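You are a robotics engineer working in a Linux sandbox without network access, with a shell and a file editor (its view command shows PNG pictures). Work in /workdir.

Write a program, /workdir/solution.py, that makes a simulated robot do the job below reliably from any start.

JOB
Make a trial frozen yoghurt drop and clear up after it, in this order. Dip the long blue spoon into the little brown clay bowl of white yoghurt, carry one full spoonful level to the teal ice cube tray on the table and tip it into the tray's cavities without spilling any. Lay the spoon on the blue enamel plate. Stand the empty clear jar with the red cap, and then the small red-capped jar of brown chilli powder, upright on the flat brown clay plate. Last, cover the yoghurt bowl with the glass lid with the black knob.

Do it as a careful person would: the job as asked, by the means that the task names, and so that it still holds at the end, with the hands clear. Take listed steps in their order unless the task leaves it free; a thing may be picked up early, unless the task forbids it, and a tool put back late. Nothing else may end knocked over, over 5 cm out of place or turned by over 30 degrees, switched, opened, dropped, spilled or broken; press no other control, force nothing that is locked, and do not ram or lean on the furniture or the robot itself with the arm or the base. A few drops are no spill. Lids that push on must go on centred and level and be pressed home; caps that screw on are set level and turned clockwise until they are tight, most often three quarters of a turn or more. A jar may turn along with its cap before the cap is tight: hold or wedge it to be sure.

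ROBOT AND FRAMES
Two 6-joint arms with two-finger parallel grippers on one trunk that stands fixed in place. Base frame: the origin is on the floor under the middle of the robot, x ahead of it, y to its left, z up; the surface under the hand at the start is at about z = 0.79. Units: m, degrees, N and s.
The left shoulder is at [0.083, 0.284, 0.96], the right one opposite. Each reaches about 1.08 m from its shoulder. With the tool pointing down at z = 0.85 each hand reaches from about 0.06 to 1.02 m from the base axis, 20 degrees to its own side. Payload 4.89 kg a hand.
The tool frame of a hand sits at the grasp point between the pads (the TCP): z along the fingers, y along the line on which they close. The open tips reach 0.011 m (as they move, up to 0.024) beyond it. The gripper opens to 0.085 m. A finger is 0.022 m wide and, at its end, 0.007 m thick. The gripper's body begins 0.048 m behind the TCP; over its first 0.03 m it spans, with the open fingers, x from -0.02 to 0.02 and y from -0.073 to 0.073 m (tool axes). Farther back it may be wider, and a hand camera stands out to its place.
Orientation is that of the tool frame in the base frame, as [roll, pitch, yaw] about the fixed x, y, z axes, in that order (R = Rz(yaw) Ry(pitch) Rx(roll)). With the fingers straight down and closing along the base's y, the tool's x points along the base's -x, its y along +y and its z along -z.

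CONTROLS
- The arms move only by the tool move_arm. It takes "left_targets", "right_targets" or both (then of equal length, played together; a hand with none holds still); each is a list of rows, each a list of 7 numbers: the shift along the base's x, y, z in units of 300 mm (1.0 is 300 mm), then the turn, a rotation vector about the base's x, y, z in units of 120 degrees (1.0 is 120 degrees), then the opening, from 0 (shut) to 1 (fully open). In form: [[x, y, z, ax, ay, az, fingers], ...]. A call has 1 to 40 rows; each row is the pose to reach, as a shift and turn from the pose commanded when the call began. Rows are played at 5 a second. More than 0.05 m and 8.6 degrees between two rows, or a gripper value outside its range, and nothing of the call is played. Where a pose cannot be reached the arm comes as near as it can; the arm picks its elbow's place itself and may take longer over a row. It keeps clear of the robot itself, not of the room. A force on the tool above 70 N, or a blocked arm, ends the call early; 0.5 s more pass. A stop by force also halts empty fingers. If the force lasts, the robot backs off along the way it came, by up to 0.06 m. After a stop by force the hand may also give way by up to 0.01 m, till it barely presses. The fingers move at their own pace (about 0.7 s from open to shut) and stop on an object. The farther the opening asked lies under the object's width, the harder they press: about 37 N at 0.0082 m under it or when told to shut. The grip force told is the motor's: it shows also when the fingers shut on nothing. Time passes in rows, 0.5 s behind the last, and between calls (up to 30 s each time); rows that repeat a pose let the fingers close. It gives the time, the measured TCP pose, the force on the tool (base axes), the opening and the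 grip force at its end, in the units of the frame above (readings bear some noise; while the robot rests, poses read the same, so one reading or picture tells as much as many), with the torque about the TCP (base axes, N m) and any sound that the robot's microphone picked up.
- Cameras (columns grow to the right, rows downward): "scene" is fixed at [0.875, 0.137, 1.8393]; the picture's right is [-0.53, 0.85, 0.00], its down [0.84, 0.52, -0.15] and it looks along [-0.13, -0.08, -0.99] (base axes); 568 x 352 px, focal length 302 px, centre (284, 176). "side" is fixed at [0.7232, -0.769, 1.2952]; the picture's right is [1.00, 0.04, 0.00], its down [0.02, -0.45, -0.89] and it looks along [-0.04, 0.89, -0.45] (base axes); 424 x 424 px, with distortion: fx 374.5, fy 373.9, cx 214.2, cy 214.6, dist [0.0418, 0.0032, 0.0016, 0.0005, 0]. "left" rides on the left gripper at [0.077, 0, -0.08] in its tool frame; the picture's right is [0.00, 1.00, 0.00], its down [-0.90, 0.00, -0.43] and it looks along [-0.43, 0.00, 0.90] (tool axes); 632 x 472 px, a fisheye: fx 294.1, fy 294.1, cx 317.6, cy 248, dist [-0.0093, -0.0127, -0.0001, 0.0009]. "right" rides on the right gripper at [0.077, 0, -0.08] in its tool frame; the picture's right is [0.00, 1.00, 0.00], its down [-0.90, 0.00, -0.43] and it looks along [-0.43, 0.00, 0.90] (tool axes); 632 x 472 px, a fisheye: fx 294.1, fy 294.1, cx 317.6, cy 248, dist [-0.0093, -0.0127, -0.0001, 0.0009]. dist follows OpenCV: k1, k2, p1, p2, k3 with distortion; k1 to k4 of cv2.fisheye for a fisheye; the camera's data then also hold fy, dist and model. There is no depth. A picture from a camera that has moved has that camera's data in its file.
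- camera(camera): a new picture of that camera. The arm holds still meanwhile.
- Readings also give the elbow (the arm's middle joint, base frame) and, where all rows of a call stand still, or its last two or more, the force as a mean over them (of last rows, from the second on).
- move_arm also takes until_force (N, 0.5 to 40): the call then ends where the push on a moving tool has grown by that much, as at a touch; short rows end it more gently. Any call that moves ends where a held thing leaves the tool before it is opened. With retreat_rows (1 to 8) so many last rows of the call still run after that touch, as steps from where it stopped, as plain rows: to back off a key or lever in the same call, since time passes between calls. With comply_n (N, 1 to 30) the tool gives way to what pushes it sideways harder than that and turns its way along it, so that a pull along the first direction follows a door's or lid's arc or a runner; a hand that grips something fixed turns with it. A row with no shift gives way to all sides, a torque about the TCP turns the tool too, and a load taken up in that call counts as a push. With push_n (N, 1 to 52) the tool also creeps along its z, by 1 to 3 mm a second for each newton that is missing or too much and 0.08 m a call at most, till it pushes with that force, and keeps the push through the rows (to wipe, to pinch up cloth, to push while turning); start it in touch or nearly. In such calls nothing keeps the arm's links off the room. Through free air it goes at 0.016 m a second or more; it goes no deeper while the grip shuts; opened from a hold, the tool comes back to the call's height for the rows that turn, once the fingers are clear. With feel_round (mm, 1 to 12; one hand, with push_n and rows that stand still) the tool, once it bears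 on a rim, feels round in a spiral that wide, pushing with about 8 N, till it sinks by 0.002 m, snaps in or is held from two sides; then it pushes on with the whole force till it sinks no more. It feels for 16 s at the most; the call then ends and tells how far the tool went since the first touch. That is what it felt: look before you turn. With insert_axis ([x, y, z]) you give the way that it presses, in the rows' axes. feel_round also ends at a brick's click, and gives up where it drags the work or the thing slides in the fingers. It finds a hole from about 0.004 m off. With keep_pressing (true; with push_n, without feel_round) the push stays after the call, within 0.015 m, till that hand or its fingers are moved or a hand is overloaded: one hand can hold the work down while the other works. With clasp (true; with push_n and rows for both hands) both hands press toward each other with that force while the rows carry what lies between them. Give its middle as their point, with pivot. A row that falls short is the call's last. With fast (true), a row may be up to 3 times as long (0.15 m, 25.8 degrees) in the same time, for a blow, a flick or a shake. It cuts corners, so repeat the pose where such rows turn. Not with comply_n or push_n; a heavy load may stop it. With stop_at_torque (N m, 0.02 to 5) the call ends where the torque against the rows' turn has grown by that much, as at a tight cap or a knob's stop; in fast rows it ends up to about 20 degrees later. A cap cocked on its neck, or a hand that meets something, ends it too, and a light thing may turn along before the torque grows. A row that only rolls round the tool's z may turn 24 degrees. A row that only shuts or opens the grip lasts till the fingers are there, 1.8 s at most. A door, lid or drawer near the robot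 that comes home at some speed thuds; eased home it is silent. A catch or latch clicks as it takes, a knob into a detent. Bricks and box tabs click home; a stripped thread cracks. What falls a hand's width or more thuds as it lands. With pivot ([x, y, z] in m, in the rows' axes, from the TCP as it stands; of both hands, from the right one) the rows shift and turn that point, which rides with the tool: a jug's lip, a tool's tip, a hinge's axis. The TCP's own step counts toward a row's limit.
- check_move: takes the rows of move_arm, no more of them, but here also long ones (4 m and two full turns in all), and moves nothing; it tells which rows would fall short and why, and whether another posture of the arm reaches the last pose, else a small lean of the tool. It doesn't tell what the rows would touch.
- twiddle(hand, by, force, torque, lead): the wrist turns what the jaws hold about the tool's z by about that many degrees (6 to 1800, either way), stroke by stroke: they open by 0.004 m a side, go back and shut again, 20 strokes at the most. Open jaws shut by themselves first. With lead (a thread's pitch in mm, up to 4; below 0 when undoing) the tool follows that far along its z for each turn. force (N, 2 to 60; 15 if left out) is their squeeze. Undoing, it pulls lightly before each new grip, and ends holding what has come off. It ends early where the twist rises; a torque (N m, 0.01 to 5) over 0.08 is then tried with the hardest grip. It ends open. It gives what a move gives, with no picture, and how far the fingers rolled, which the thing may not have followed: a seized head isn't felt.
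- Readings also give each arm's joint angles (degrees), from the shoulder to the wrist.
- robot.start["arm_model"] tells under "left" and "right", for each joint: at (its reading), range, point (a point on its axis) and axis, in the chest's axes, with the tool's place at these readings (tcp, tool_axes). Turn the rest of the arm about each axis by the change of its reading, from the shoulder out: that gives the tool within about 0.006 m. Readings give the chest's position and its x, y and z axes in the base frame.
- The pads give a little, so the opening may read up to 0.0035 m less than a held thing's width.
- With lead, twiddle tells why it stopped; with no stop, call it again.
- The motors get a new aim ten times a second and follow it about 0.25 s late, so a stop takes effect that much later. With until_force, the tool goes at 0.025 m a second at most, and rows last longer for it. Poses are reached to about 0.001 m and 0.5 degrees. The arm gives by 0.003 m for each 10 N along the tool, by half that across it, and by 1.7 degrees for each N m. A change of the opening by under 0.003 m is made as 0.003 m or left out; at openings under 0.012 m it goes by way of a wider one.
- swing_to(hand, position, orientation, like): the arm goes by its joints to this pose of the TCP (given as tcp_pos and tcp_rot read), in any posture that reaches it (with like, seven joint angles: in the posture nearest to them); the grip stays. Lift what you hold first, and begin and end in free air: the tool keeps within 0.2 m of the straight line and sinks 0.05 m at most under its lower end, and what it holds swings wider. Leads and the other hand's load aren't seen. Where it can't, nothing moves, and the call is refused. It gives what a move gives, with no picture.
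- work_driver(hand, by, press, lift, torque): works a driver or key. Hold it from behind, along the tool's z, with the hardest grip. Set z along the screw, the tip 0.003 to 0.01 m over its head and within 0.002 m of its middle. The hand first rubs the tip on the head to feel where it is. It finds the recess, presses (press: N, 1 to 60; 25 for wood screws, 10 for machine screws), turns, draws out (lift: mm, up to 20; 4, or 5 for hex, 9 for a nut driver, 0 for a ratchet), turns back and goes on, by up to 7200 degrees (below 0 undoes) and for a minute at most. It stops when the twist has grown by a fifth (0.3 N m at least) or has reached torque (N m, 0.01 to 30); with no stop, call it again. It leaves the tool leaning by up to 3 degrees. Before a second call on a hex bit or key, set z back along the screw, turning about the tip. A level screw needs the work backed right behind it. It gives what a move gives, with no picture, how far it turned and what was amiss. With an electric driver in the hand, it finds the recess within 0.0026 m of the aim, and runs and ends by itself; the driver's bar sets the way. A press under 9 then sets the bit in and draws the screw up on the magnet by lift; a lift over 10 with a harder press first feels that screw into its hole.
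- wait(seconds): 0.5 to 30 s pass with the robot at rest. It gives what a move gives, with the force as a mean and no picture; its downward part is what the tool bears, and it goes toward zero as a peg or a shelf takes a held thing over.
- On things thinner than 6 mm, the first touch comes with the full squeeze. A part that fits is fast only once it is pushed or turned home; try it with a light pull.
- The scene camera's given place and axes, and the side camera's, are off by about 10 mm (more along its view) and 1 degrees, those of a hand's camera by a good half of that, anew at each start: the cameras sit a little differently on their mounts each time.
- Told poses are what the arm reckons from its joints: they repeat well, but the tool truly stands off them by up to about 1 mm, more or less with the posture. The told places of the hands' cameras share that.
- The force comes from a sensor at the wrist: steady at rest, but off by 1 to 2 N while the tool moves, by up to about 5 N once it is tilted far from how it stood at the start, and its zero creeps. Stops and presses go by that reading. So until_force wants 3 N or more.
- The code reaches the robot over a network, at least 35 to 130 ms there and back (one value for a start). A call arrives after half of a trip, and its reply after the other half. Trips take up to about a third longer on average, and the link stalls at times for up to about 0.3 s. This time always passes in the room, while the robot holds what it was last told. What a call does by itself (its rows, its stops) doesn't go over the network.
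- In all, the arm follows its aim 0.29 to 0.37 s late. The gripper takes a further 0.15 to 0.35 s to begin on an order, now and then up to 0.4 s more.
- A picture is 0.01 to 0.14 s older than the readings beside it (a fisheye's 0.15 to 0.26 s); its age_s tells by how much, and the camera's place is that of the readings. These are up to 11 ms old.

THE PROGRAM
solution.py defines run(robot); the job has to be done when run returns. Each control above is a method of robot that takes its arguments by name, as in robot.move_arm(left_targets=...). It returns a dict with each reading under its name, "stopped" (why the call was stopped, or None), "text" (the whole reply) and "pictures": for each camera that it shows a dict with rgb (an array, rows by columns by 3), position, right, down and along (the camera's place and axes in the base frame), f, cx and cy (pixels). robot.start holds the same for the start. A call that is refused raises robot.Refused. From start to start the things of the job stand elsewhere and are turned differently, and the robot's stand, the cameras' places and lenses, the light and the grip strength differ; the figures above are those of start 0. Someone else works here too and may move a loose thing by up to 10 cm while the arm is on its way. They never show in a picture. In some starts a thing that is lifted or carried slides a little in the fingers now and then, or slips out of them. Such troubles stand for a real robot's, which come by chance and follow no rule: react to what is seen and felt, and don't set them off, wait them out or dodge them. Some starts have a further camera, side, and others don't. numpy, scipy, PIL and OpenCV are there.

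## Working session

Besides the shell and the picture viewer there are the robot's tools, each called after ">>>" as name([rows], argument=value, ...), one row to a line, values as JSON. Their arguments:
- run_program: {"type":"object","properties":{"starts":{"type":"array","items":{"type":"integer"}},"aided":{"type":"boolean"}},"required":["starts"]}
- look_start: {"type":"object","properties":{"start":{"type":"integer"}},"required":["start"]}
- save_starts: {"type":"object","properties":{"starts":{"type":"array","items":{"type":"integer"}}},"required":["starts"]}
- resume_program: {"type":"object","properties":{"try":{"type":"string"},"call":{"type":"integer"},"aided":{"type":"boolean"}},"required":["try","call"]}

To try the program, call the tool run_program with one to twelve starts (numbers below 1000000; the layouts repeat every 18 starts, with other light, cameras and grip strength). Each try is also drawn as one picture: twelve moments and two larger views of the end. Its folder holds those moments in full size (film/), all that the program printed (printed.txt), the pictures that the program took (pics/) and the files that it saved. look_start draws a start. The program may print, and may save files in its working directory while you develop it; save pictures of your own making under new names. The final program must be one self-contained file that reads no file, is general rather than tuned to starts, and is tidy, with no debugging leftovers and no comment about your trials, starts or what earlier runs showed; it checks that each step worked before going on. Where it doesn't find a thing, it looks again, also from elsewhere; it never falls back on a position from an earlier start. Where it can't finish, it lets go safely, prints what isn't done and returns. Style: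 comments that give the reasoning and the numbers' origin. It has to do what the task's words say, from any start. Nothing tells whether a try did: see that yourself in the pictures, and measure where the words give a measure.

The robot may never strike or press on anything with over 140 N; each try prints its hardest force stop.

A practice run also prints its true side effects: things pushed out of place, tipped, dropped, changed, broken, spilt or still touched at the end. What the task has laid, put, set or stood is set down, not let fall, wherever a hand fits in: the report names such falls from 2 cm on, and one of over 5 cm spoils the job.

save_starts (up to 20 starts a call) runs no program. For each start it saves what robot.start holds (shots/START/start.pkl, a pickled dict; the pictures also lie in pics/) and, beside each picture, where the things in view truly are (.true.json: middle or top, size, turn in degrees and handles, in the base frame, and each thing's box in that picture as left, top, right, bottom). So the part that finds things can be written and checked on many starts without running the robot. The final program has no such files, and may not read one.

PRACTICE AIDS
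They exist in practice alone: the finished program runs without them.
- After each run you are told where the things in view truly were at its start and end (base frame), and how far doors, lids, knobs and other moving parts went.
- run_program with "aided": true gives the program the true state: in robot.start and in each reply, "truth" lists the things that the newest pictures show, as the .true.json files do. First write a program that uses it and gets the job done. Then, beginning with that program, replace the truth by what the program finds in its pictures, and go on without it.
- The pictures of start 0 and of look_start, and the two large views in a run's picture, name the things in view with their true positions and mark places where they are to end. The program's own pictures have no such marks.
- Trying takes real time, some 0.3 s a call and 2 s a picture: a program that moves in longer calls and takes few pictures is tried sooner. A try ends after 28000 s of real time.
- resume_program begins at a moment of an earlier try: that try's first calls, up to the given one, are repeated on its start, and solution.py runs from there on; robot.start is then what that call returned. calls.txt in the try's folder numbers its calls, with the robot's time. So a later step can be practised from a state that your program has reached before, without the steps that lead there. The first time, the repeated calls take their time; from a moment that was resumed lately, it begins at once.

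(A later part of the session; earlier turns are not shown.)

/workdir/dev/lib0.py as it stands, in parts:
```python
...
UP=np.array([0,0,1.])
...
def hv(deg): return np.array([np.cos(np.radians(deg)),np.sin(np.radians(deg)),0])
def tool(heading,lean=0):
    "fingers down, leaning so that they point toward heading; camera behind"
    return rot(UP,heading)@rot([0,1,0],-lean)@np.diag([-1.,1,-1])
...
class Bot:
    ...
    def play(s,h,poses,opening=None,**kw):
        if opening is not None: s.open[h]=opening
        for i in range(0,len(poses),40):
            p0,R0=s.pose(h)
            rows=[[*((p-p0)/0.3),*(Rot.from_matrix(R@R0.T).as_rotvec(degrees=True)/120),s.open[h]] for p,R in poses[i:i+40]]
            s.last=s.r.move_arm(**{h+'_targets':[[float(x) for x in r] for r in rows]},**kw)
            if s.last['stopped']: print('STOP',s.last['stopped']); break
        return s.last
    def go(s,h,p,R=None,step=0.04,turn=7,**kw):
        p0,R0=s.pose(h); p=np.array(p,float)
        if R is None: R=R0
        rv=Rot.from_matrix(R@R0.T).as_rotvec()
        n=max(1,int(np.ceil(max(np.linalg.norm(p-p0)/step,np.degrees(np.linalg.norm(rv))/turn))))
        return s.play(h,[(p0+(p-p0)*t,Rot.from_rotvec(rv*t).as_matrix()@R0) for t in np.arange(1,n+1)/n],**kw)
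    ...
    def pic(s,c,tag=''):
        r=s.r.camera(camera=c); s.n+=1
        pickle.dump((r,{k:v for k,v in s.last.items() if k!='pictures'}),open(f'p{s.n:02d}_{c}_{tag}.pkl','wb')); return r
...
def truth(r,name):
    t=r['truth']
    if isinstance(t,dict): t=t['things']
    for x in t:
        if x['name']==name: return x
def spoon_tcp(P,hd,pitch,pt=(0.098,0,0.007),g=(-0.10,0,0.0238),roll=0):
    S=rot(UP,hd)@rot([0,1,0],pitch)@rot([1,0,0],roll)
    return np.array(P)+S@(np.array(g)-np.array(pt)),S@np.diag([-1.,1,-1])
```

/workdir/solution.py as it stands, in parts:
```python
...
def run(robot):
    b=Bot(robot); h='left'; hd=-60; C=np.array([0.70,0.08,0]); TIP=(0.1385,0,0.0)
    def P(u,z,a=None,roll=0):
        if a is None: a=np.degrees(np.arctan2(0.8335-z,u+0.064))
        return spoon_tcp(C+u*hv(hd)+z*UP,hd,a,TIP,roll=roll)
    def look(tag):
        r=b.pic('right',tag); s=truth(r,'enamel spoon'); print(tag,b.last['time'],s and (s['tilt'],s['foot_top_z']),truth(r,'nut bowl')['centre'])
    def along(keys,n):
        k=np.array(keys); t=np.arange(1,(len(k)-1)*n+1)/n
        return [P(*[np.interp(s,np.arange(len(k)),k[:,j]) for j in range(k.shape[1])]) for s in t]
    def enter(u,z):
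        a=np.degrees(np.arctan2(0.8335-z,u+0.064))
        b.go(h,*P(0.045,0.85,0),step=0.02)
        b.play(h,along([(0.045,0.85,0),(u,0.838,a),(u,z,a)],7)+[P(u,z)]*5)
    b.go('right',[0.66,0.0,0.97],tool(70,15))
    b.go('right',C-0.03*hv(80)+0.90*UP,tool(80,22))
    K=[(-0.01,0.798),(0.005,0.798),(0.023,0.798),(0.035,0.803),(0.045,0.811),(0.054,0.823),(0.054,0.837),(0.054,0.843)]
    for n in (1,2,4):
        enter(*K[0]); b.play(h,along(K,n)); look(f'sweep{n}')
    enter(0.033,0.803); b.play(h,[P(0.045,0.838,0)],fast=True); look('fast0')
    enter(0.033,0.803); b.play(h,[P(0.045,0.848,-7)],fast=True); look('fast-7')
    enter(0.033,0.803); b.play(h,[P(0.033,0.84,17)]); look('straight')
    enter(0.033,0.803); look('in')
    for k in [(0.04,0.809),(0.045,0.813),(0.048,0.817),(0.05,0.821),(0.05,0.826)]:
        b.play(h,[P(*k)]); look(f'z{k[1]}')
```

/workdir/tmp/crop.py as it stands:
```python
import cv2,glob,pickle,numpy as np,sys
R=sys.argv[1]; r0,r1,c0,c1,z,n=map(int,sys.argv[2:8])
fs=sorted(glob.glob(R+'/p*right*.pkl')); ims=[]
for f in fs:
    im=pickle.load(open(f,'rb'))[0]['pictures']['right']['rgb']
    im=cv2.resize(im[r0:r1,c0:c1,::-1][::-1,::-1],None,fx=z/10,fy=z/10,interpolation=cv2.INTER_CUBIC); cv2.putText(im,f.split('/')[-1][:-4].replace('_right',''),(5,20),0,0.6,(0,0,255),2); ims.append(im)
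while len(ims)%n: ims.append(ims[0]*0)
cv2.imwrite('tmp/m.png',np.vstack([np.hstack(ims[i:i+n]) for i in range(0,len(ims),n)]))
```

View /workdir/tmp/m.png

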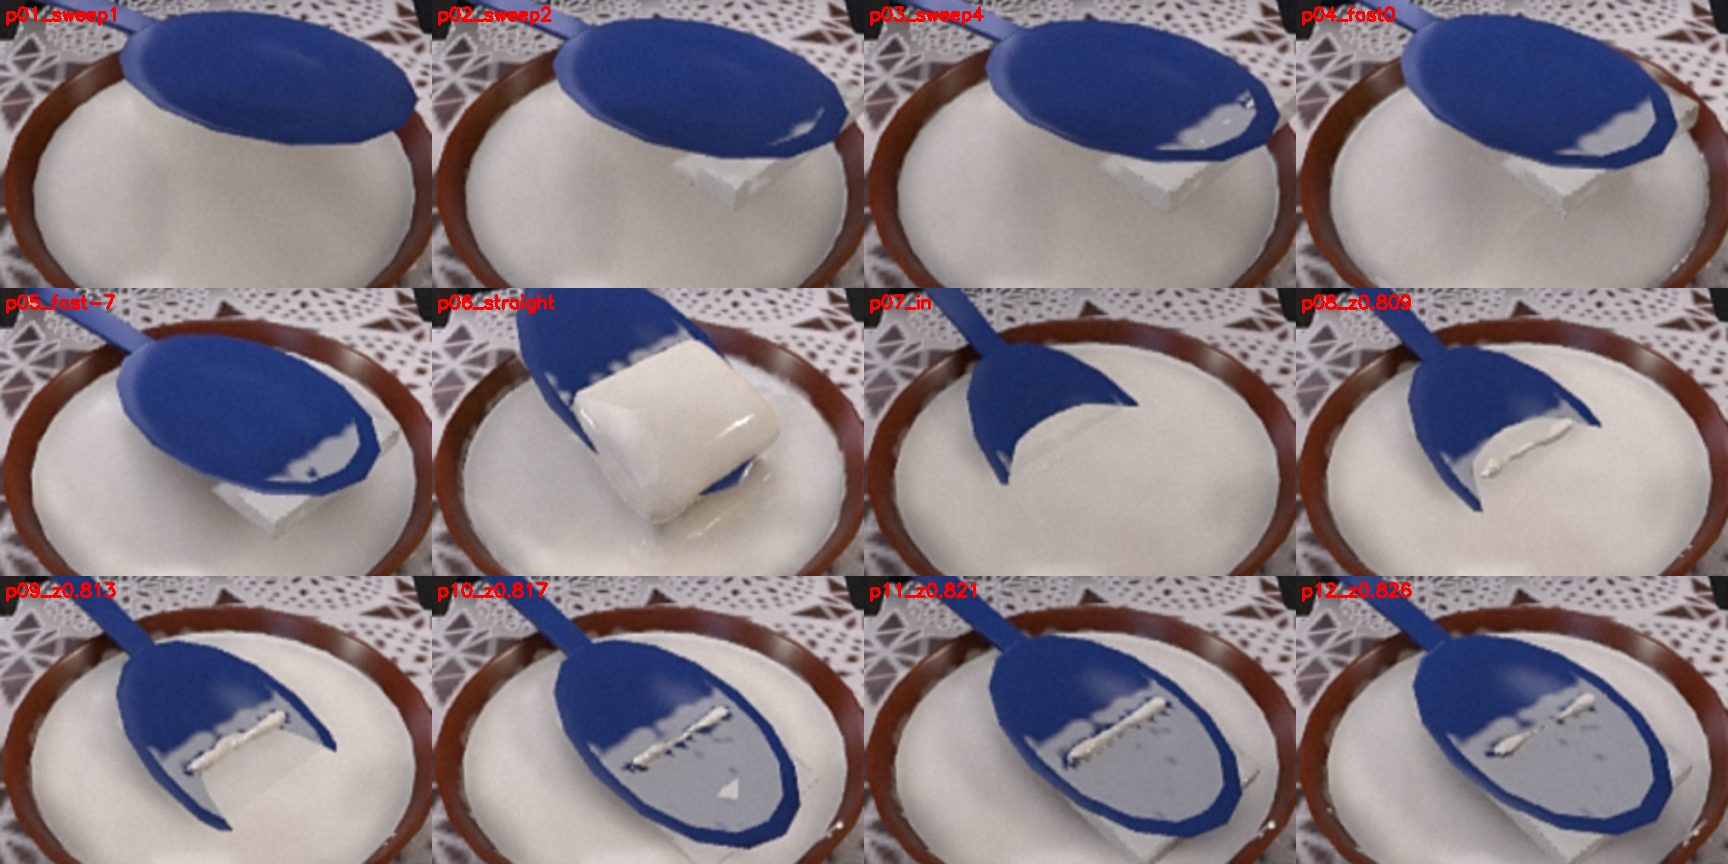

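```bash
cd /workdir; cat > dev/e12.py <<'E'
def run(robot):
    b=Bot(robot); h='left'; hd=-60; C=np.array([0.70,0.08,0]); TIP=(0.1385,0,0.0)
    def P(u,z,a=None,roll=0):
        if a is None: a=np.degrees(np.arctan2(0.8335-z,u+0.064))
        return spoon_tcp(C+u*hv(hd)+z*UP,hd,a,TIP,roll=roll)
    def look(tag):
        r=b.pic('right',tag); s=truth(r,'enamel spoon'); print(tag,b.last['time'],s and (s['tilt'],s['foot_top_z']),truth(r,'nut bowl')['centre'],b.last['left_tcp_rot'],b.last['left_force'],b.last['left_torque'])
    def along(keys,n):
        k=np.array(keys); t=np.arange(1,(len(k)-1)*n+1)/n
        return [P(*[np.interp(s,np.arange(len(k)),k[:,j]) for j in range(k.shape[1])]) for s in t]
    def enter(u,z):
        a=np.degrees(np.arctan2(0.8335-z,u+0.064))
        b.go(h,*P(u,0.84,a),step=0.02)
        b.play(h,along([(u,0.84,a),(u,z,a)],6)+[P(u,z)]*5)
    def wait(s): b.last=robot.wait(seconds=s)
    b.go('right',[0.66,0.0,0.97],tool(70,15))
    b.go('right',C-0.03*hv(80)+0.90*UP,tool(80,22))
    b.go(h,*P(0.04,0.85,0),step=0.02); wait(1); look('empty')
    enter(0.033,0.803); b.play(h,[P(0.033,0.84,17)]); look('A1row')
    wait(1); look('A+1s')
    b.play(h,along([(0.033,0.84,17),(0.04,0.85,0)],4)); wait(1); look('Alevel')
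    wait(3); look('Alevel+3')
    enter(0.033,0.803); b.play(h,along([(0.033,0.803,17.5),(0.033,0.84,17)],4)); look('B4row')
    b.play(h,along([(0.033,0.84,17),(0.04,0.85,0)],4)); wait(1); look('Blevel')
    enter(0.033,0.803); b.play(h,[P(0.033,0.84,17)]+along([(0.033,0.84,17),(0.04,0.85,0)],3)); look('Clevel')
    wait(2); look('C+2')
E
cat dev/lib0.py dev/e12.py > solution.py
```

```text
(no output)
```

>>> resume_program(try="003_start0", call=21, aided=true)

```text
start 0: the program ran to its end; ended at 68 s after 29 calls; force stops 0; side effects: enamel spoon is still touched; picture: runs/015_start0/film.png
truly, at the start (base frame, m): enamel spoon middle [0.72, -0.139, 0.793], turned -90.0 degrees; nut bowl middle [0.7, 0.078, 0.811], turned -90.0 degrees; ice cube tray middle [0.72, 0.32, 0.806], turned 0.0 degrees; enamel plate middle [0.918, -0.037, 0.801], turned 89.0 degrees; small jar middle [0.88, -0.24, 0.854], turned -90.0 degrees; clay plate middle [0.97, 0.2, 0.801], turned -90.0 degrees; chilli powder jar middle [0.97, 0.39, 0.844], turned -90.0 degrees; slow cooker lid middle [0.424, 0.063, 0.821], turned -119.0 degrees; small jar cap middle [0.88, -0.24, 0.929], turned -90.0 degrees; chilli powder jar cap middle [0.97, 0.39, 0.909], turned -90.0 degrees
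truly, at the end (base frame, m): enamel spoon middle [0.652, 0.166, 0.86], turned -60.0 degrees; nut bowl middle [0.7, 0.078, 0.811], turned -90.0 degrees; ice cube tray middle [0.72, 0.32, 0.806], turned 0.0 degrees; enamel plate middle [0.918, -0.037, 0.801], turned 89.0 degrees; small jar middle [0.88, -0.24, 0.854], turned -90.0 degrees; clay plate middle [0.97, 0.2, 0.801], turned -90.0 degrees; chilli powder jar middle [0.97, 0.39, 0.844], turned -90.0 degrees; slow cooker lid middle [0.424, 0.063, 0.821], turned -119.0 degrees; small jar cap middle [0.88, -0.24, 0.929], turned -90.0 degrees; chilli powder jar cap middle [0.97, 0.39, 0.909], turned -90.0 degrees
empty 34.4 (5, [0.846, 0.876]) [0.7, 0.078, 0.811] [179.9, 0.0, 120.2] [0.4, -0.4, -1.0] [0.15, 0.11, 0.0]
A1row 40.1 (13, [0.855, 0.927]) [0.7, 0.078, 0.811] [179.9, -17.2, 119.9] [1.7, -0.7, -0.9] [0.16, 0.28, 0.04]
A+1s 41.8 (13, [0.855, 0.927]) [0.7, 0.078, 0.811] [179.9, -17.2, 119.9] [1.8, -0.2, -1.0] [0.1, 0.28, 0.07]
Alevel 45.1 (5, [0.847, 0.876]) [0.7, 0.078, 0.811] [-180.0, 0.1, 120.4] [0.4, -0.1, -1.2] [0.11, 0.11, 0.01]
Alevel+3 48.9 (5, [0.847, 0.876]) [0.7, 0.078, 0.811] [-180.0, 0.1, 120.4] [0.4, 0.0, -0.8] [0.1, 0.11, 0.01]
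B4row 55.2 (14, [0.853, 0.927]) [0.7, 0.078, 0.811] [179.6, -17.5, 120.2] [0.7, 0.4, -0.8] [0.02, 0.11, 0.02]
Blevel 58.5 (5, [0.846, 0.876]) [0.7, 0.078, 0.811] [-179.8, 0.3, 119.7] [0.7, -1.1, -1.1] [0.25, 0.15, 0.0]
Clevel 64.8 (5, [0.846, 0.875]) [0.7, 0.078, 0.811] [179.9, 0.0, 120.2] [0.3, -0.4, -1.8] [0.14, 0.11, 0.0]
C+2 67.5 (5, [0.846, 0.874]) [0.7, 0.078, 0.811] [179.9, -0.1, 120.3] [0.5, -0.5, -1.9] [0.16, 0.13, -0.01]
```

```bash
cd /workdir; python3 tmp/crop.py runs/015_start0 175 375 200 440 18 4
```

```text
(no output)
```

View /workdir/tmp/m.png

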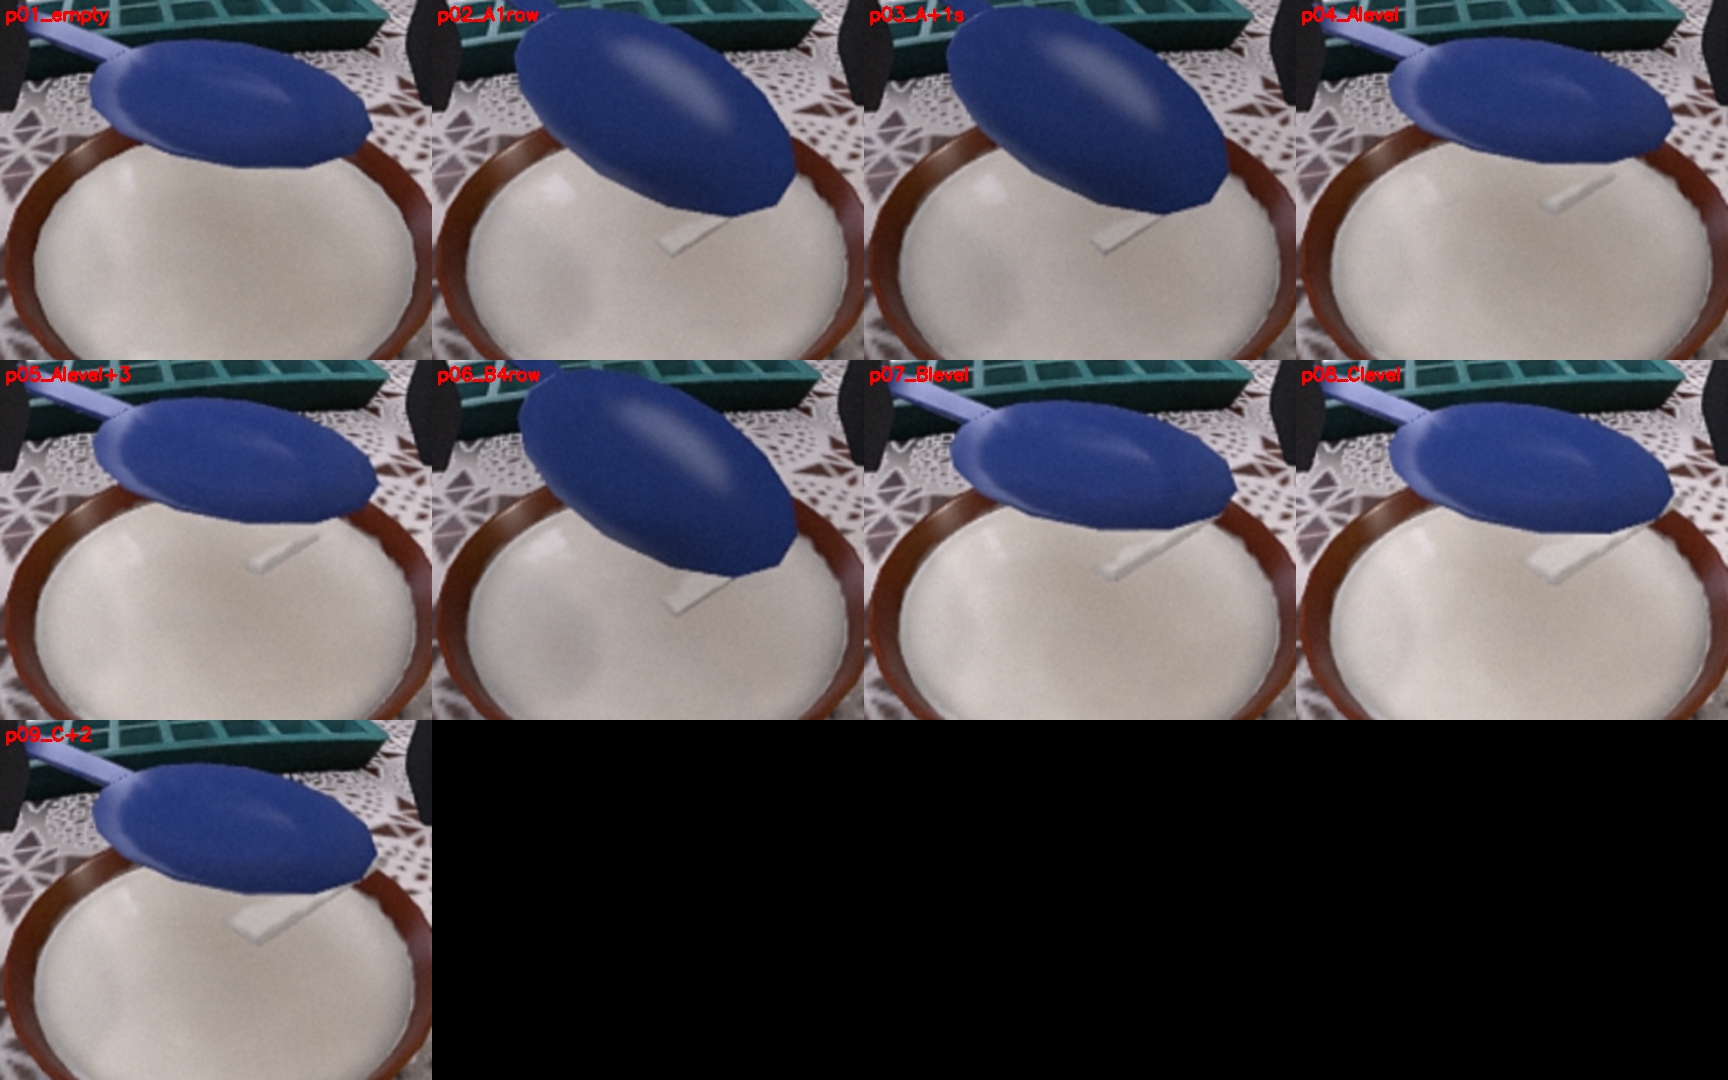

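```bash
cd /workdir; for r in 003 004 005 006 007 008 010 012 013; do echo == $r; cut -c1-260 runs/${r}_start0/printed.txt | head -14; done; cat dev/e2.py
```

```text
== 003
1.0 7.7 {'name': 'enamel spoon', 'centre': [0.72, -0.139, 0.793], 'size': [0.277, 0.051, 0.007], 'yaw': -90.0, 'tilt': 0, 'foot_top_z': [0.79, 0.797]}
0.93 8.9 {'name': 'enamel spoon', 'centre': [0.72, -0.139, 0.793], 'size': [0.277, 0.051, 0.007], 'yaw': -90.0, 'tilt': 0, 'foot_top_z': [0.79, 0.797]}
0.88 10.1 {'name': 'enamel spoon', 'centre': [0.72, -0.139, 0.793], 'size': [0.277, 0.051, 0.007], 'yaw': -90.0, 'tilt': 0, 'foot_top_z': [0.79, 0.797]}
0.85 11.1 {'name': 'enamel spoon', 'centre': [0.72, -0.139, 0.793], 'size': [0.277, 0.051, 0.007], 'yaw': -90.0, 'tilt': 0, 'foot_top_z': [0.79, 0.797]}
0.83 12.1 {'name': 'enamel spoon', 'centre': [0.72, -0.139, 0.793], 'size': [0.277, 0.051, 0.007], 'yaw': -90.0, 'tilt': 0, 'foot_top_z': [0.79, 0.797]}
STOP stopped in row 12 (left hand): the force on the tool changed by as much as was asked; the commanded pose now lies on the row's line, as far along as the tool got
touch t 15.2 [0.7198, -0.039, 0.8114] [-179.9, 0.0, 89.7] F [0.0, -0.2, 0.2] T [0.04, 0.01, 0.01] w 0.0395 0.1 q [25.2, 52.5, 0.0, 62.4, 114.9, 89.9, -65.1]
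time: 15.2
left_tcp_pos: [0.7198, -0.039, 0.8114]
left_tcp_rot: [-179.9, 0.0, 89.7]
left_force: [0.0, -0.2, 0.2]
left_torque: [0.04, 0.01, 0.01]
left_gripper_width: 0.0395
left_finger_force: 0.1
== 004
(0, 0.86, 20) t 33.1 [0.6095, 0.236, 0.944] [-179.9, -20.1, 119.8] F [2.2, 0.3, -1.1] T [0.04, 0.32, 0.12] w 0.0182 37.1 q [11.4, 23.9, 0.0, 89.2, 99.5, 104.9, -47.0]
(0, 0.838, 20) t 34.5 [0.6097, 0.2361, 0.9212] [-179.9, -20.1, 119.8] F [2.1, -0.1, -0.6] T [0.08, 0.28, 0.09] w 0.0182 37.3 q [11.4, 25.1, 0.0, 91.0, 102.5, 104.9, -47.0]
     {'name': 'enamel spoon', 'centre': [0.653, 0.162, 0.868], 'size': [0.277, 0.051, 0.007], 'yaw': -60.0, 'tilt': 20, 'foot_top_z': [0.817, 0.919]} [0.7, 0.078, 0.811]
(0, 0.832, 20) t 35.6 [0.6093, 0.2365, 0.9155] [179.5, -19.8, 120.5] F [2.4, -0.2, 0.1] T [0.07, 0.32, 0.11] w 0.0182 36.9 q [11.4, 25.3, 0.0, 91.7, 103.9, 105.0, -46.5]
     {'name': 'enamel spoon', 'centre': [0.654, 0.162, 0.863], 'size': [0.277, 0.051, 0.007], 'yaw': -60.0, 'tilt': 20, 'foot_top_z': [0.812, 0.913]} [0.7, 0.078, 0.811]
(0, 0.827, 20) t 36.7 [0.6104, 0.2359, 0.9105] [-179.9, -19.9, 120.3] F [2.6, -0.5, -0.3] T [0.12, 0.36, 0.12] w 0.0182 36.6 q [11.3, 25.9, 0.0, 91.5, 103.9, 104.7, -46.6]
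     {'name': 'enamel spoon', 'centre': [0.654, 0.162, 0.858], 'size': [0.277, 0.051, 0.007], 'yaw': -60.0, 'tilt': 20, 'foot_top_z': [0.807, 0.908]} [0.7, 0.078, 0.811]
(0, 0.823, 20) t 37.8 [0.6099, 0.2369, 0.9065] [-180.0, -20.1, 119.8] F [2.1, -0.4, -0.6] T [0.09, 0.3, 0.09] w 0.0182 36.4 q [11.3, 26.1, 0.0, 92.0, 104.5, 105.0, -47.1]
     {'name': 'enamel spoon', 'centre': [0.653, 0.162, 0.853], 'size': [0.277, 0.051, 0.007], 'yaw': -60.0, 'tilt': 20, 'foot_top_z': [0.802, 0.904]} [0.7, 0.078, 0.811]
(0, 0.82, 19) t 38.9 [0.6085, 0.2369, 0.9005] [180.0, -19.0, 119.9] F [1.9, 1.3, 1.1] T [0.01, 0.33, 0.16] w 0.0182 36.5 q [11.1, 25.8, 0.0, 93.3, 106.5, 104.2, -47.5]
     {'name': 'enamel spoon', 'centre': [0.652, 0.161, 0.849], 'size': [0.277, 0.051, 0.007], 'yaw': -60.0, 'tilt': 19, 'foot_top_z': [0.801, 0.897]} [0.7, 0.078, 0.811]
(0, 0.818, 19) t 40.0 [0.6093, 0.2375, 0.8993] [180.0, -18.7, 119.6] F [0.4, 1.3, 2.2] T [-0.13, 0.24, -0.02] w 0.0182 36.4 q [10.9, 25.8, 0.0, 93.6, 107.0, 104.1, -47.9]
     {'name': 'enamel spoon', 'centre': [0.653, 0.162, 0.848], 'size': [0.277, 0.051, 0.007], 'yaw': -60.0, 'tilt': 19, 'foot_top_z': [0.801, 0.896]} [0.7, 0.077, 0.811]
(0.004, 0.824, 14) t 41.5 [0.6083, 0.239, 0.8871] [-179.9, -14.4, 120.4] F [1.7, 0.0, -0.5] T [0.06, 0.24, 0.06] w 0.0182 36.7 q [9.5, 24.8, 0.0, 97.2, 112.6, 101.0, -49.2]
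== 005
 t 66.7 [0.6597, 0.2002, 0.93] [-179.9, 20.3, -110.1] F [0.2, 0.7, 0.1] T [-0.05, 0.05, 0.01] w 0.0851 0.1 q [33.7, 46.4, 0.0, 62.1, 125.2, 78.3, -34.4]
0 t 67.7 [0.4671, 0.4509, 0.854] [-179.9, -0.1, 140.1] F [0.8, 0.3, -1.1] T [0.0, 0.19, -0.01] w 0.0182 36.7 q [-23.5, 2.7, 0.0, 134.6, 137.2, 90.0, -63.4]
5 t 70.8 [0.4682, 0.449, 0.8748] [179.9, -5.1, 140.0] F [0.8, -0.7, -1.2] T [0.16, 0.18, -0.02] w 0.0182 36.6 q [-20.4, 1.9, 0.0, 130.6, 130.0, 94.4, -60.4]
10 t 74.0 [0.4714, 0.4468, 0.895] [179.9, -10.1, 140.0] F [0.7, -0.3, -1.0] T [0.11, 0.18, 0.01] w 0.0182 36.5 q [-17.5, 2.0, 0.0, 126.1, 122.7, 98.5, -57.1]
15 t 77.1 [0.4774, 0.4428, 0.9152] [-179.8, -15.1, 139.9] F [1.3, -0.4, -1.2] T [0.12, 0.26, 0.02] w 0.0182 36.6 q [-14.6, 3.1, 0.0, 121.0, 115.1, 102.2, -53.7]
20 t 80.2 [0.4822, 0.4378, 0.9337] [-179.9, -20.0, 139.9] F [1.8, 0.0, -0.8] T [0.05, 0.28, 0.05] w 0.0182 36.8 q [-11.8, 4.6, 0.0, 116.2, 108.0, 105.6, -50.2]
25 t 83.3 [0.4898, 0.4317, 0.953] [179.9, -24.8, 139.9] F [1.5, 0.4, -0.7] T [-0.02, 0.24, 0.09] w 0.0182 36.8 q [-9.1, 6.5, 0.0, 110.9, 100.8, 108.5, -46.5]
30 t 86.4 [0.4979, 0.4245, 0.9706] [179.9, -30.1, 139.9] F [2.6, 0.5, -0.5] T [-0.03, 0.34, 0.16] w 0.0182 37.2 q [-6.5, 9.3, 0.0, 105.2, 92.9, 111.5, -42.5]
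40 t 89.9 [0.5191, 0.4072, 1.0033] [179.9, -40.2, 140.5] F [3.1, 0.4, 0.2] T [-0.07, 0.29, 0.21] w 0.0182 36.8 q [-2.2, 16.2, 0.0, 92.6, 76.7, 115.5, -34.2]
50 t 93.4 [0.5429, 0.3866, 1.0296] [-179.7, -49.8, 139.5] F [2.7, 0.6, 0.7] T [-0.15, 0.15, 0.26] w 0.0182 37.3 q [1.7, 24.3, 0.0, 79.6, 60.9, 118.3, -27.3]
60 t 97.1 [0.5706, 0.364, 1.0516] [179.3, -60.1, 140.6] F [3.9, 0.4, 1.1] T [-0.19, 0.09, 0.35] w 0.0182 36.9 q [4.8, 34.2, 0.0, 64.2, 43.6, 120.1, -19.1]
[{'name': 'enamel spoon', 'centre': [0.595, 0.345, 0.955], 'size': [0.277, 0.051, 0.007], 'yaw': -39.0, 'tilt': 60, 'foot_top_z': [0.834, 1.077]}, {'name': 'nut bowl', 'centre': [0.701, 0.077, 0.811], 'size': [0.136, 0.138, 0.041], 'yaw': -91.0, 'tilt': 0, 'fo
== 006
== 007
Traceback (most recent call last):
  File "solution.py", line 75, in run
    path([((0,0.85,18,0),0),((0.002,0.819,17,0),8),((0.002,0.819,17,0),10),((0.006,0.828,8,0),1),((0.006,0.839,0,0),1),(out,2)]); look('fast')
    ~~~~^^^^^^^^^^^^^^^^^^^^^^^^^^^^^^^^^^^^^^^^^^^^^^^^^^^^^^^^^^^^^^^^^^^^^^^^^^^^^^^^^^^^^^^^^^^^^^^^^^^^^^^^^^^^^^^^^^^^^^^^
  File "solution.py", line 71, in path
    b.go(h,*P(*keys[0][0]),step=0.02,turn=4); b.play(h,out); b.say(h)
                                              ~~~~~~^^^^^^^
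  File "solution.py", line 39, in play
    s.last=s.r.move_arm(**{h+'_targets':[[float(x) for x in r] for r in rows]},**kw)
           ~~~~~~~~~~~~^^^^^^^^^^^^^^^^^^^^^^^^^^^^^^^^^^^^^^^^^^^^^^^^^^^^^^^^^^^^^
== 008
 t 38.3 [0.6035, 0.2461, 0.8616] [-179.9, -0.2, 120.3] F [0.6, -0.7, -1.9] T [0.17, 0.15, 0.0] w 0.0182 36.4 q [4.2, 21.4, 0.0, 108.5, 129.8, 90.1, -55.5]
fast {'name': 'enamel spoon', 'centre': [0.654, 0.16, 0.842], 'size': [0.277, 0.051, 0.007], 'yaw': -60.0, 'tilt': 0, 'foot_top_z': [0.838, 0.847]} [0.7, 0.078, 0.811]
fast2 {'name': 'enamel spoon', 'centre': [0.654, 0.16, 0.842], 'size': [0.277, 0.051, 0.007], 'yaw': -60.0, 'tilt': 0, 'foot_top_z': [0.838, 0.846]} [0.7, 0.078, 0.811]
 t 51.3 [0.6039, 0.2459, 0.8611] [180.0, -0.3, 119.9] F [0.7, -1.0, -1.3] T [0.23, 0.15, -0.01] w 0.0182 36.8 q [4.3, 21.5, 0.0, 108.5, 129.8, 90.2, -55.8]
drag {'name': 'enamel spoon', 'centre': [0.654, 0.16, 0.842], 'size': [0.277, 0.051, 0.007], 'yaw': -60.0, 'tilt': 0, 'foot_top_z': [0.837, 0.846]} [0.701, 0.077, 0.811]
 t 59.8 [0.6042, 0.246, 0.8617] [179.9, -0.1, 119.9] F [0.2, -0.2, -1.1] T [0.11, 0.07, 0.0] w 0.0182 36.5 q [4.2, 21.4, 0.0, 108.6, 130.0, 90.1, -55.9]
roll {'name': 'enamel spoon', 'centre': [0.654, 0.16, 0.843], 'size': [0.277, 0.051, 0.007], 'yaw': -60.0, 'tilt': 1, 'foot_top_z': [0.837, 0.848]} [0.701, 0.077, 0.811]
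 t 64.5 [0.6071, 0.2392, 0.891] [180.0, -16.4, 119.9] F [2.5, -0.4, 0.9] T [-0.18, 0.22, 0.1] w 0.0182 36.5 q [10.1, 25.2, 0.0, 96.0, 110.4, 102.5, -48.7]
press {'name': 'enamel spoon', 'centre': [0.653, 0.162, 0.845], 'size': [0.277, 0.051, 0.007], 'yaw': -60.0, 'tilt': 16, 'foot_top_z': [0.804, 0.885]} [0.701, 0.077, 0.811]
 t 68.8 [0.6035, 0.2471, 0.8607] [-179.8, -0.5, 120.4] F [-0.1, -0.7, -1.8] T [0.18, 0.03, -0.01] w 0.0182 37.1 q [4.2, 21.6, 0.0, 108.4, 129.5, 90.3, -55.4]
press2 {'name': 'enamel spoon', 'centre': [0.654, 0.161, 0.844], 'size': [0.277, 0.051, 0.007], 'yaw': -60.0, 'tilt': 2, 'foot_top_z': [0.836, 0.853]} [0.701, 0.077, 0.811]
== 010
a (0, [0.906, 0.913]) [0.7, 0.078, 0.811]
a (0, [0.906, 0.913]) [0.7, 0.078, 0.811]
in (17, [0.803, 0.891]) [0.7, 0.078, 0.811]
in (17, [0.803, 0.891]) [0.7, 0.078, 0.811]
out (0, [0.872, 0.88]) [0.7, 0.078, 0.811]
out (0, [0.872, 0.88]) [0.7, 0.078, 0.811]
away (0, [0.844, 0.852]) [0.7, 0.078, 0.811]
Traceback (most recent call last):
  File "solution.py", line 83, in run
    b.play(h,[spoon_tcp(cav+[0,0,0.05],hd,a,TIP) for a in range(80,19,-6)]); look('end')
== 012
away 34.9 (0, [0.843, 0.852]) [-0.1265 -0.0992] [0.7, 0.078, 0.811] 0.0182
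over 40.2 (10, [0.906, 0.962]) [-0.1292 -0.1   ] [0.7, 0.078, 0.811] 0.0182
away 57.7 (0, [0.855, 0.862]) [ 0.1589 -0.0992] [0.7, 0.078, 0.811] 0.0182
poured 63.3 (77, [0.834, 1.106]) [ 0.8138 -0.0995] [0.7, 0.078, 0.811] 0.0182
back 64.4 (77, [0.837, 1.109]) [ 0.4435 -0.0989] [0.7, 0.078, 0.811] 0.0182
over 71.2 (9, [0.909, 0.96]) [-0.3431 -0.0997] [0.7, 0.078, 0.811] 0.0182
away 88.7 (0, [0.855, 0.862]) [-0.2848 -0.0997] [0.7, 0.078, 0.811] 0.0182
poured 94.3 (77, [0.835, 1.107]) [ 0.0315 -0.0986] [0.7, 0.078, 0.811] 0.0182
back 95.4 (77, [0.837, 1.108]) [ 0.2211 -0.0986] [0.7, 0.078, 0.811] 0.0182
over 102.3 (9, [0.909, 0.96]) [-0.7905 -0.0998] [0.7, 0.078, 0.811] 0.0182
away 119.6 (0, [0.855, 0.862]) [-0.9859 -0.0995] [0.7, 0.078, 0.811] 0.0182
poured 125.1 (77, [0.835, 1.107]) [-0.2892 -0.0988] [0.7, 0.078, 0.811] 0.0182
back 126.2 (77, [0.837, 1.108]) [-0.2355 -0.0994] [0.7, 0.078, 0.811] 0.0182
over 133.0 (9, [0.909, 0.961]) [-0.9333 -0.0999] [0.7, 0.078, 0.811] 0.0182
== 013
 t 63.7 [0.6495, 0.2547, 0.91] [-179.8, 21.7, -110.2] F [0.2, 1.6, 0.2] T [-0.19, 0.06, -0.02] w 0.0851 0.2 q [37.1, 51.7, 0.0, 56.1, 126.5, 78.6, -30.8]
def run(robot):
    b=Bot(robot); h='left'
    def sp(): return truth(b.last,'enamel spoon')
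    b.go('right',[0.45,-0.45,1.08],tool(0))
    b.grip(h,0.04)
    for k in range(3):
        r=b.pic('scene'); s=truth(r,'enamel spoon'); c=np.array(s['centre']); d=hv(s['yaw']); g=c-0.10*d
        for z in (1.0,0.93,0.88,0.85,0.83):
            b.go(h,[g[0],g[1],z],tool(s['yaw'])); print(z,b.last['time'],sp())
        r=b.pic(h,'pre'); s2=truth(r,'enamel spoon')
        if s2 and np.linalg.norm(np.array(s2['centre'])-c)<0.003: break
    b.go(h,[g[0],g[1],0.805],tool(s['yaw']),step=0.002,until_force=4); b.say(h,'touch'); print(b.last['text'])
    p,R=b.pose(h)
    b.go(h,p+[0,0,0.002]); b.say(h,'up')
    b.grip(h,0); b.say(h,'grip'); b.pic(h,'held')
    b.go(h,p+[0,0,0.03],step=0.01); b.say(h,'lift');
    b.last=robot.wait(seconds=1); b.say(h,'lift'); print(truth(b.pic(h,'held'),'enamel spoon'))
    b.go(h,p+[0,0,0.12])
    bowl=np.array(truth(b.pic('scene'),'nut bowl')['centre'])
    hd=-60
    b.go(h,[*(bowl-0.2*hv(hd))[:2],0.93],tool(hd)); b.say(h,'over')
    b.go('right',[bowl[0]-0.02,bowl[1]-0.12,0.97],tool(60,15)); b.say('right')
    print(truth(b.pic('right','over'),'enamel spoon'))
```

```bash
cd /workdir; python3 - <<'E'
s=open('dev/e12.py').read()
s=s.replace("    b.go('right',[0.66,0.0,0.97],tool(70,15))\n","    b.go(h,*P(0.04,0.85,0),step=0.02)\n    b.go('right',[0.66,0.0,0.97],tool(70,15))\n").replace("C-0.03*hv(80)+0.90*UP","C-0.05*hv(80)+0.91*UP").replace("b.go(h,*P(0.04,0.85,0),step=0.02); wait(1); look('empty')","look('empty')")
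s+='''    K=[(-0.01,0.798),(0.005,0.798),(0.023,0.798),(0.035,0.803),(0.045,0.811),(0.054,0.823),(0.054,0.837),(0.054,0.843)]
    for n in (1,3):
        enter(*K[0]); b.play(h,along(K,n)); look(f'sweep{n}')
    wait(2); look('sw+2')
'''
open('dev/e12.py','w').write(s)
E
cat dev/lib0.py dev/e12.py > solution.py
```

```text
(no output)
```

>>> resume_program(try="003_start0", call=21, aided=true)

```text
start 0: the program ran to its end; ended at 86 s after 38 calls; force stops 0; side effects: spilled 3 ml, and the words allow no drop; enamel spoon is still touched; something was spilt; picture: runs/016_start0/film.png
truly, at the start (base frame, m): enamel spoon middle [0.72, -0.139, 0.793], turned -90.0 degrees; nut bowl middle [0.7, 0.078, 0.811], turned -90.0 degrees; ice cube tray middle [0.72, 0.32, 0.806], turned 0.0 degrees; enamel plate middle [0.918, -0.037, 0.801], turned 89.0 degrees; small jar middle [0.88, -0.24, 0.854], turned -90.0 degrees; clay plate middle [0.97, 0.2, 0.801], turned -90.0 degrees; chilli powder jar middle [0.97, 0.39, 0.844], turned -90.0 degrees; slow cooker lid middle [0.424, 0.063, 0.821], turned -119.0 degrees; small jar cap middle [0.88, -0.24, 0.929], turned -90.0 degrees; chilli powder jar cap middle [0.97, 0.39, 0.909], turned -90.0 degrees
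truly, at the end (base frame, m): enamel spoon middle [0.659, 0.154, 0.838], turned -60.0 degrees; nut bowl middle [0.7, 0.078, 0.811], turned -90.0 degrees; ice cube tray middle [0.72, 0.32, 0.806], turned 0.0 degrees; enamel plate middle [0.918, -0.037, 0.801], turned 89.0 degrees; small jar middle [0.88, -0.24, 0.854], turned -90.0 degrees; clay plate middle [0.97, 0.2, 0.801], turned -90.0 degrees; chilli powder jar middle [0.97, 0.39, 0.844], turned -90.0 degrees; slow cooker lid middle [0.424, 0.063, 0.821], turned -119.0 degrees; small jar cap middle [0.88, -0.24, 0.929], turned -90.0 degrees; chilli powder jar cap middle [0.97, 0.39, 0.909], turned -90.0 degrees
empty 32.5 (0, [0.849, 0.857]) [0.7, 0.078, 0.811] [179.9, 0.0, 120.2] [0.6, -0.5, -1.3] [0.14, 0.13, 0.0]
A1row 38.2 (17, [0.839, 0.928]) [0.7, 0.078, 0.811] [179.8, -17.3, 120.2] [1.2, -0.5, -1.6] [0.19, 0.23, 0.04]
A+1s 39.9 (17, [0.84, 0.928]) [0.7, 0.078, 0.811] [179.8, -17.0, 120.3] [2.2, -0.5, -1.6] [0.18, 0.35, 0.08]
Alevel 43.2 (0, [0.85, 0.858]) [0.7, 0.078, 0.811] [180.0, 0.1, 119.9] [0.0, 0.0, -1.1] [0.08, 0.06, 0.0]
Alevel+3 46.9 (0, [0.85, 0.858]) [0.7, 0.078, 0.811] [180.0, 0.1, 119.9] [-0.1, -0.1, -1.4] [0.1, 0.04, 0.01]
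B4row 53.2 (17, [0.838, 0.928]) [0.7, 0.078, 0.811] [179.6, -17.3, 120.1] [1.9, 0.6, -0.9] [0.02, 0.32, 0.07]
Blevel 56.5 (0, [0.849, 0.857]) [0.7, 0.078, 0.811] [-179.9, 0.0, 120.0] [-0.5, -0.1, -1.0] [0.09, -0.05, -0.01]
Clevel 62.9 (0, [0.849, 0.857]) [0.7, 0.078, 0.811] [-179.9, -0.1, 120.0] [1.1, -0.5, -1.2] [0.17, 0.21, -0.01]
C+2 65.6 (0, [0.849, 0.857]) [0.7, 0.078, 0.811] [180.0, 0.0, 120.0] [0.8, -0.6, -0.9] [0.18, 0.16, -0.01]
sweep1 73.0 (4, [0.822, 0.849]) [0.7, 0.078, 0.811] [-179.8, 3.7, 120.4] [-1.2, -0.3, 2.4] [0.3, 0.19, 0.03]
sweep3 83.5 (5, [0.821, 0.854]) [0.7, 0.078, 0.811] [179.9, 4.2, 120.3] [-1.3, -0.6, 3.9] [0.29, 0.07, 0.03]
sw+2 86.2 (5, [0.821, 0.854]) [0.7, 0.078, 0.811] [179.9, 4.2, 120.3] [-0.8, -0.4, 3.5] [0.28, 0.09, 0.02]
```

```bash
cd /workdir; python3 tmp/crop.py runs/016_start0 185 365 200 440 18 4
```

```text
(no output)
```

View /workdir/tmp/m.png

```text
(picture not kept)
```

```bash
cd /workdir; ls runs/016_start0 runs/016_start0/film; cat dev/e9.py; cat dev/e10.py
```

```text
runs/016_start0:
calls.txt
film
film.png
p01_right_empty.pkl
p02_right_A1row.pkl
p03_right_A+1s.pkl
p04_right_Alevel.pkl
p05_right_Alevel+3.pkl
p06_right_B4row.pkl
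p07_right_Blevel.pkl
p08_right_Clevel.pkl
p09_right_C+2.pkl
p10_right_sweep1.pkl
p11_right_sweep3.pkl
p12_right_sw+2.pkl
pics
printed.txt
solution.py

runs/016_start0/film:
00_29s.png
01_34s.png
02_40s.png
03_47s.png
04_53s.png
05_58s.png
06_58s.png
07_66s.png
08_71s.png
09_78s.png
10_84s.png
11_86s.png
def run(robot):
    b=Bot(robot); h='left'; hd=-60; C=np.array([0.70,0.08,0]); TIP=(0.139,0,0.005)
    off=[0.0,-0.10]
    def T(Pt,hd,a,pt=(0.098,0,0.007),roll=0):
        S=rot(UP,hd)@rot([0,1,0],a)@rot([1,0,0],roll); R=S@rot([0,1,0],-off[0])@np.diag([-1.,1,-1])
        return np.array(Pt)+S@(np.array([off[1],0,0.0035])-pt)-0.0203*R[:,2],R
    def P(u,z,a,roll=0): return T(C+u*hv(hd)+z*UP,hd,a,roll=roll)
    def path(keys):
        out=[]
        for (k0,_),(k1,n) in zip(keys,keys[1:]):
            out+=[P(*(np.array(k0)+(np.array(k1)-k0)*t)) for t in np.arange(1,n+1)/n]
        b.go(h,*P(*keys[0][0]),step=0.02,turn=4); b.play(h,out)
    def look(tag,cam='scene'):
        r=b.pic(cam,tag); s=truth(r,'enamel spoon')
        if s:
            p,R=b.pose(h); v=R.T@(np.array(s['centre'])-p)-[0,0,0.0203]
            off[0]=np.degrees(np.arctan2(v[2],-v[0])); off[1]=-np.hypot(v[0],v[2])
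        print(tag,b.last['time'],s and (s['tilt'],s['foot_top_z']),np.round(off,4),truth(r,'nut bowl')['centre'],b.last['left_gripper_width'])
    out=(0.0,0.86,0,0)
    cav=np.array([0.72,0.32-0.0225,0.835])
    b.go('right',[0.62,0.0,0.95],tool(50,20))
    b.go('right',C-0.088*hv(60)+0.85*UP,tool(60,20)); 
    b.go(h,*T(cav+[0,0,0.015],hd,0,TIP),step=0.02); look('away','right')
    for i in range(5):
        b.go(h,*T(cav+[0,0,0.09],hd,5,TIP),step=0.02); b.go(h,*P(0,0.92,10,0),step=0.02); look('over')
        path([((0,0.88,10,0),0),((0,0.85,18,0),3),((0.0,0.821,17,0),8),((0.0,0.821,17,0),20)])
        path([((0.0,0.821,17,0),0),((0.004,0.828,9,0),1),((0.004,0.840,1,0),1),((0.004,0.85,0,0),1),(out,3)])
        b.go(h,*T(cav+[0,0,0.025],hd,0,TIP),step=0.01); look('away','right')
        b.play(h,[T(cav,hd,a,TIP) for a in [0,0]+list(range(0,81,4))+[80]*15]); look('poured')
        b.play(h,[T(cav+[0,0,0.03],hd,a,TIP) for a in range(80,1,-6)]); look('back')
    b.go('right',[0.6,-0.1,1.0],tool(30,0))
    b.go(h,[0.79,0.30,0.92],tool(-20,0)); b.pic(h)
def run(robot):
    b=Bot(robot); h='left'; hd=-60; TIP=(0.139,0,0.005)
    cav=np.array([0.72-0.0705,0.32-0.0225,0.85])
    b.go('right',[0.65,0.0,0.95],tool(60,20))
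    b.go(h,*spoon_tcp(cav,hd,0,TIP),step=0.01,turn=2)
    b.go('right',[0.65,0.255,0.91],tool(70,22)); b.say('right');
    for a in (0,10,20,35,50):
        b.go(h,*spoon_tcp(cav,hd,a,TIP),step=0.01,turn=2); r=b.pic('right','d')
    robot.wait(seconds=3); b.pic('right','d')
    b.go('right',[0.6,-0.1,1.0],tool(30,0))
    b.go(h,*spoon_tcp(cav+[0,0,0.08],hd,30,TIP))
    b.go(h,[0.72,0.29,0.88],tool(-20,0)); b.pic(h)
```

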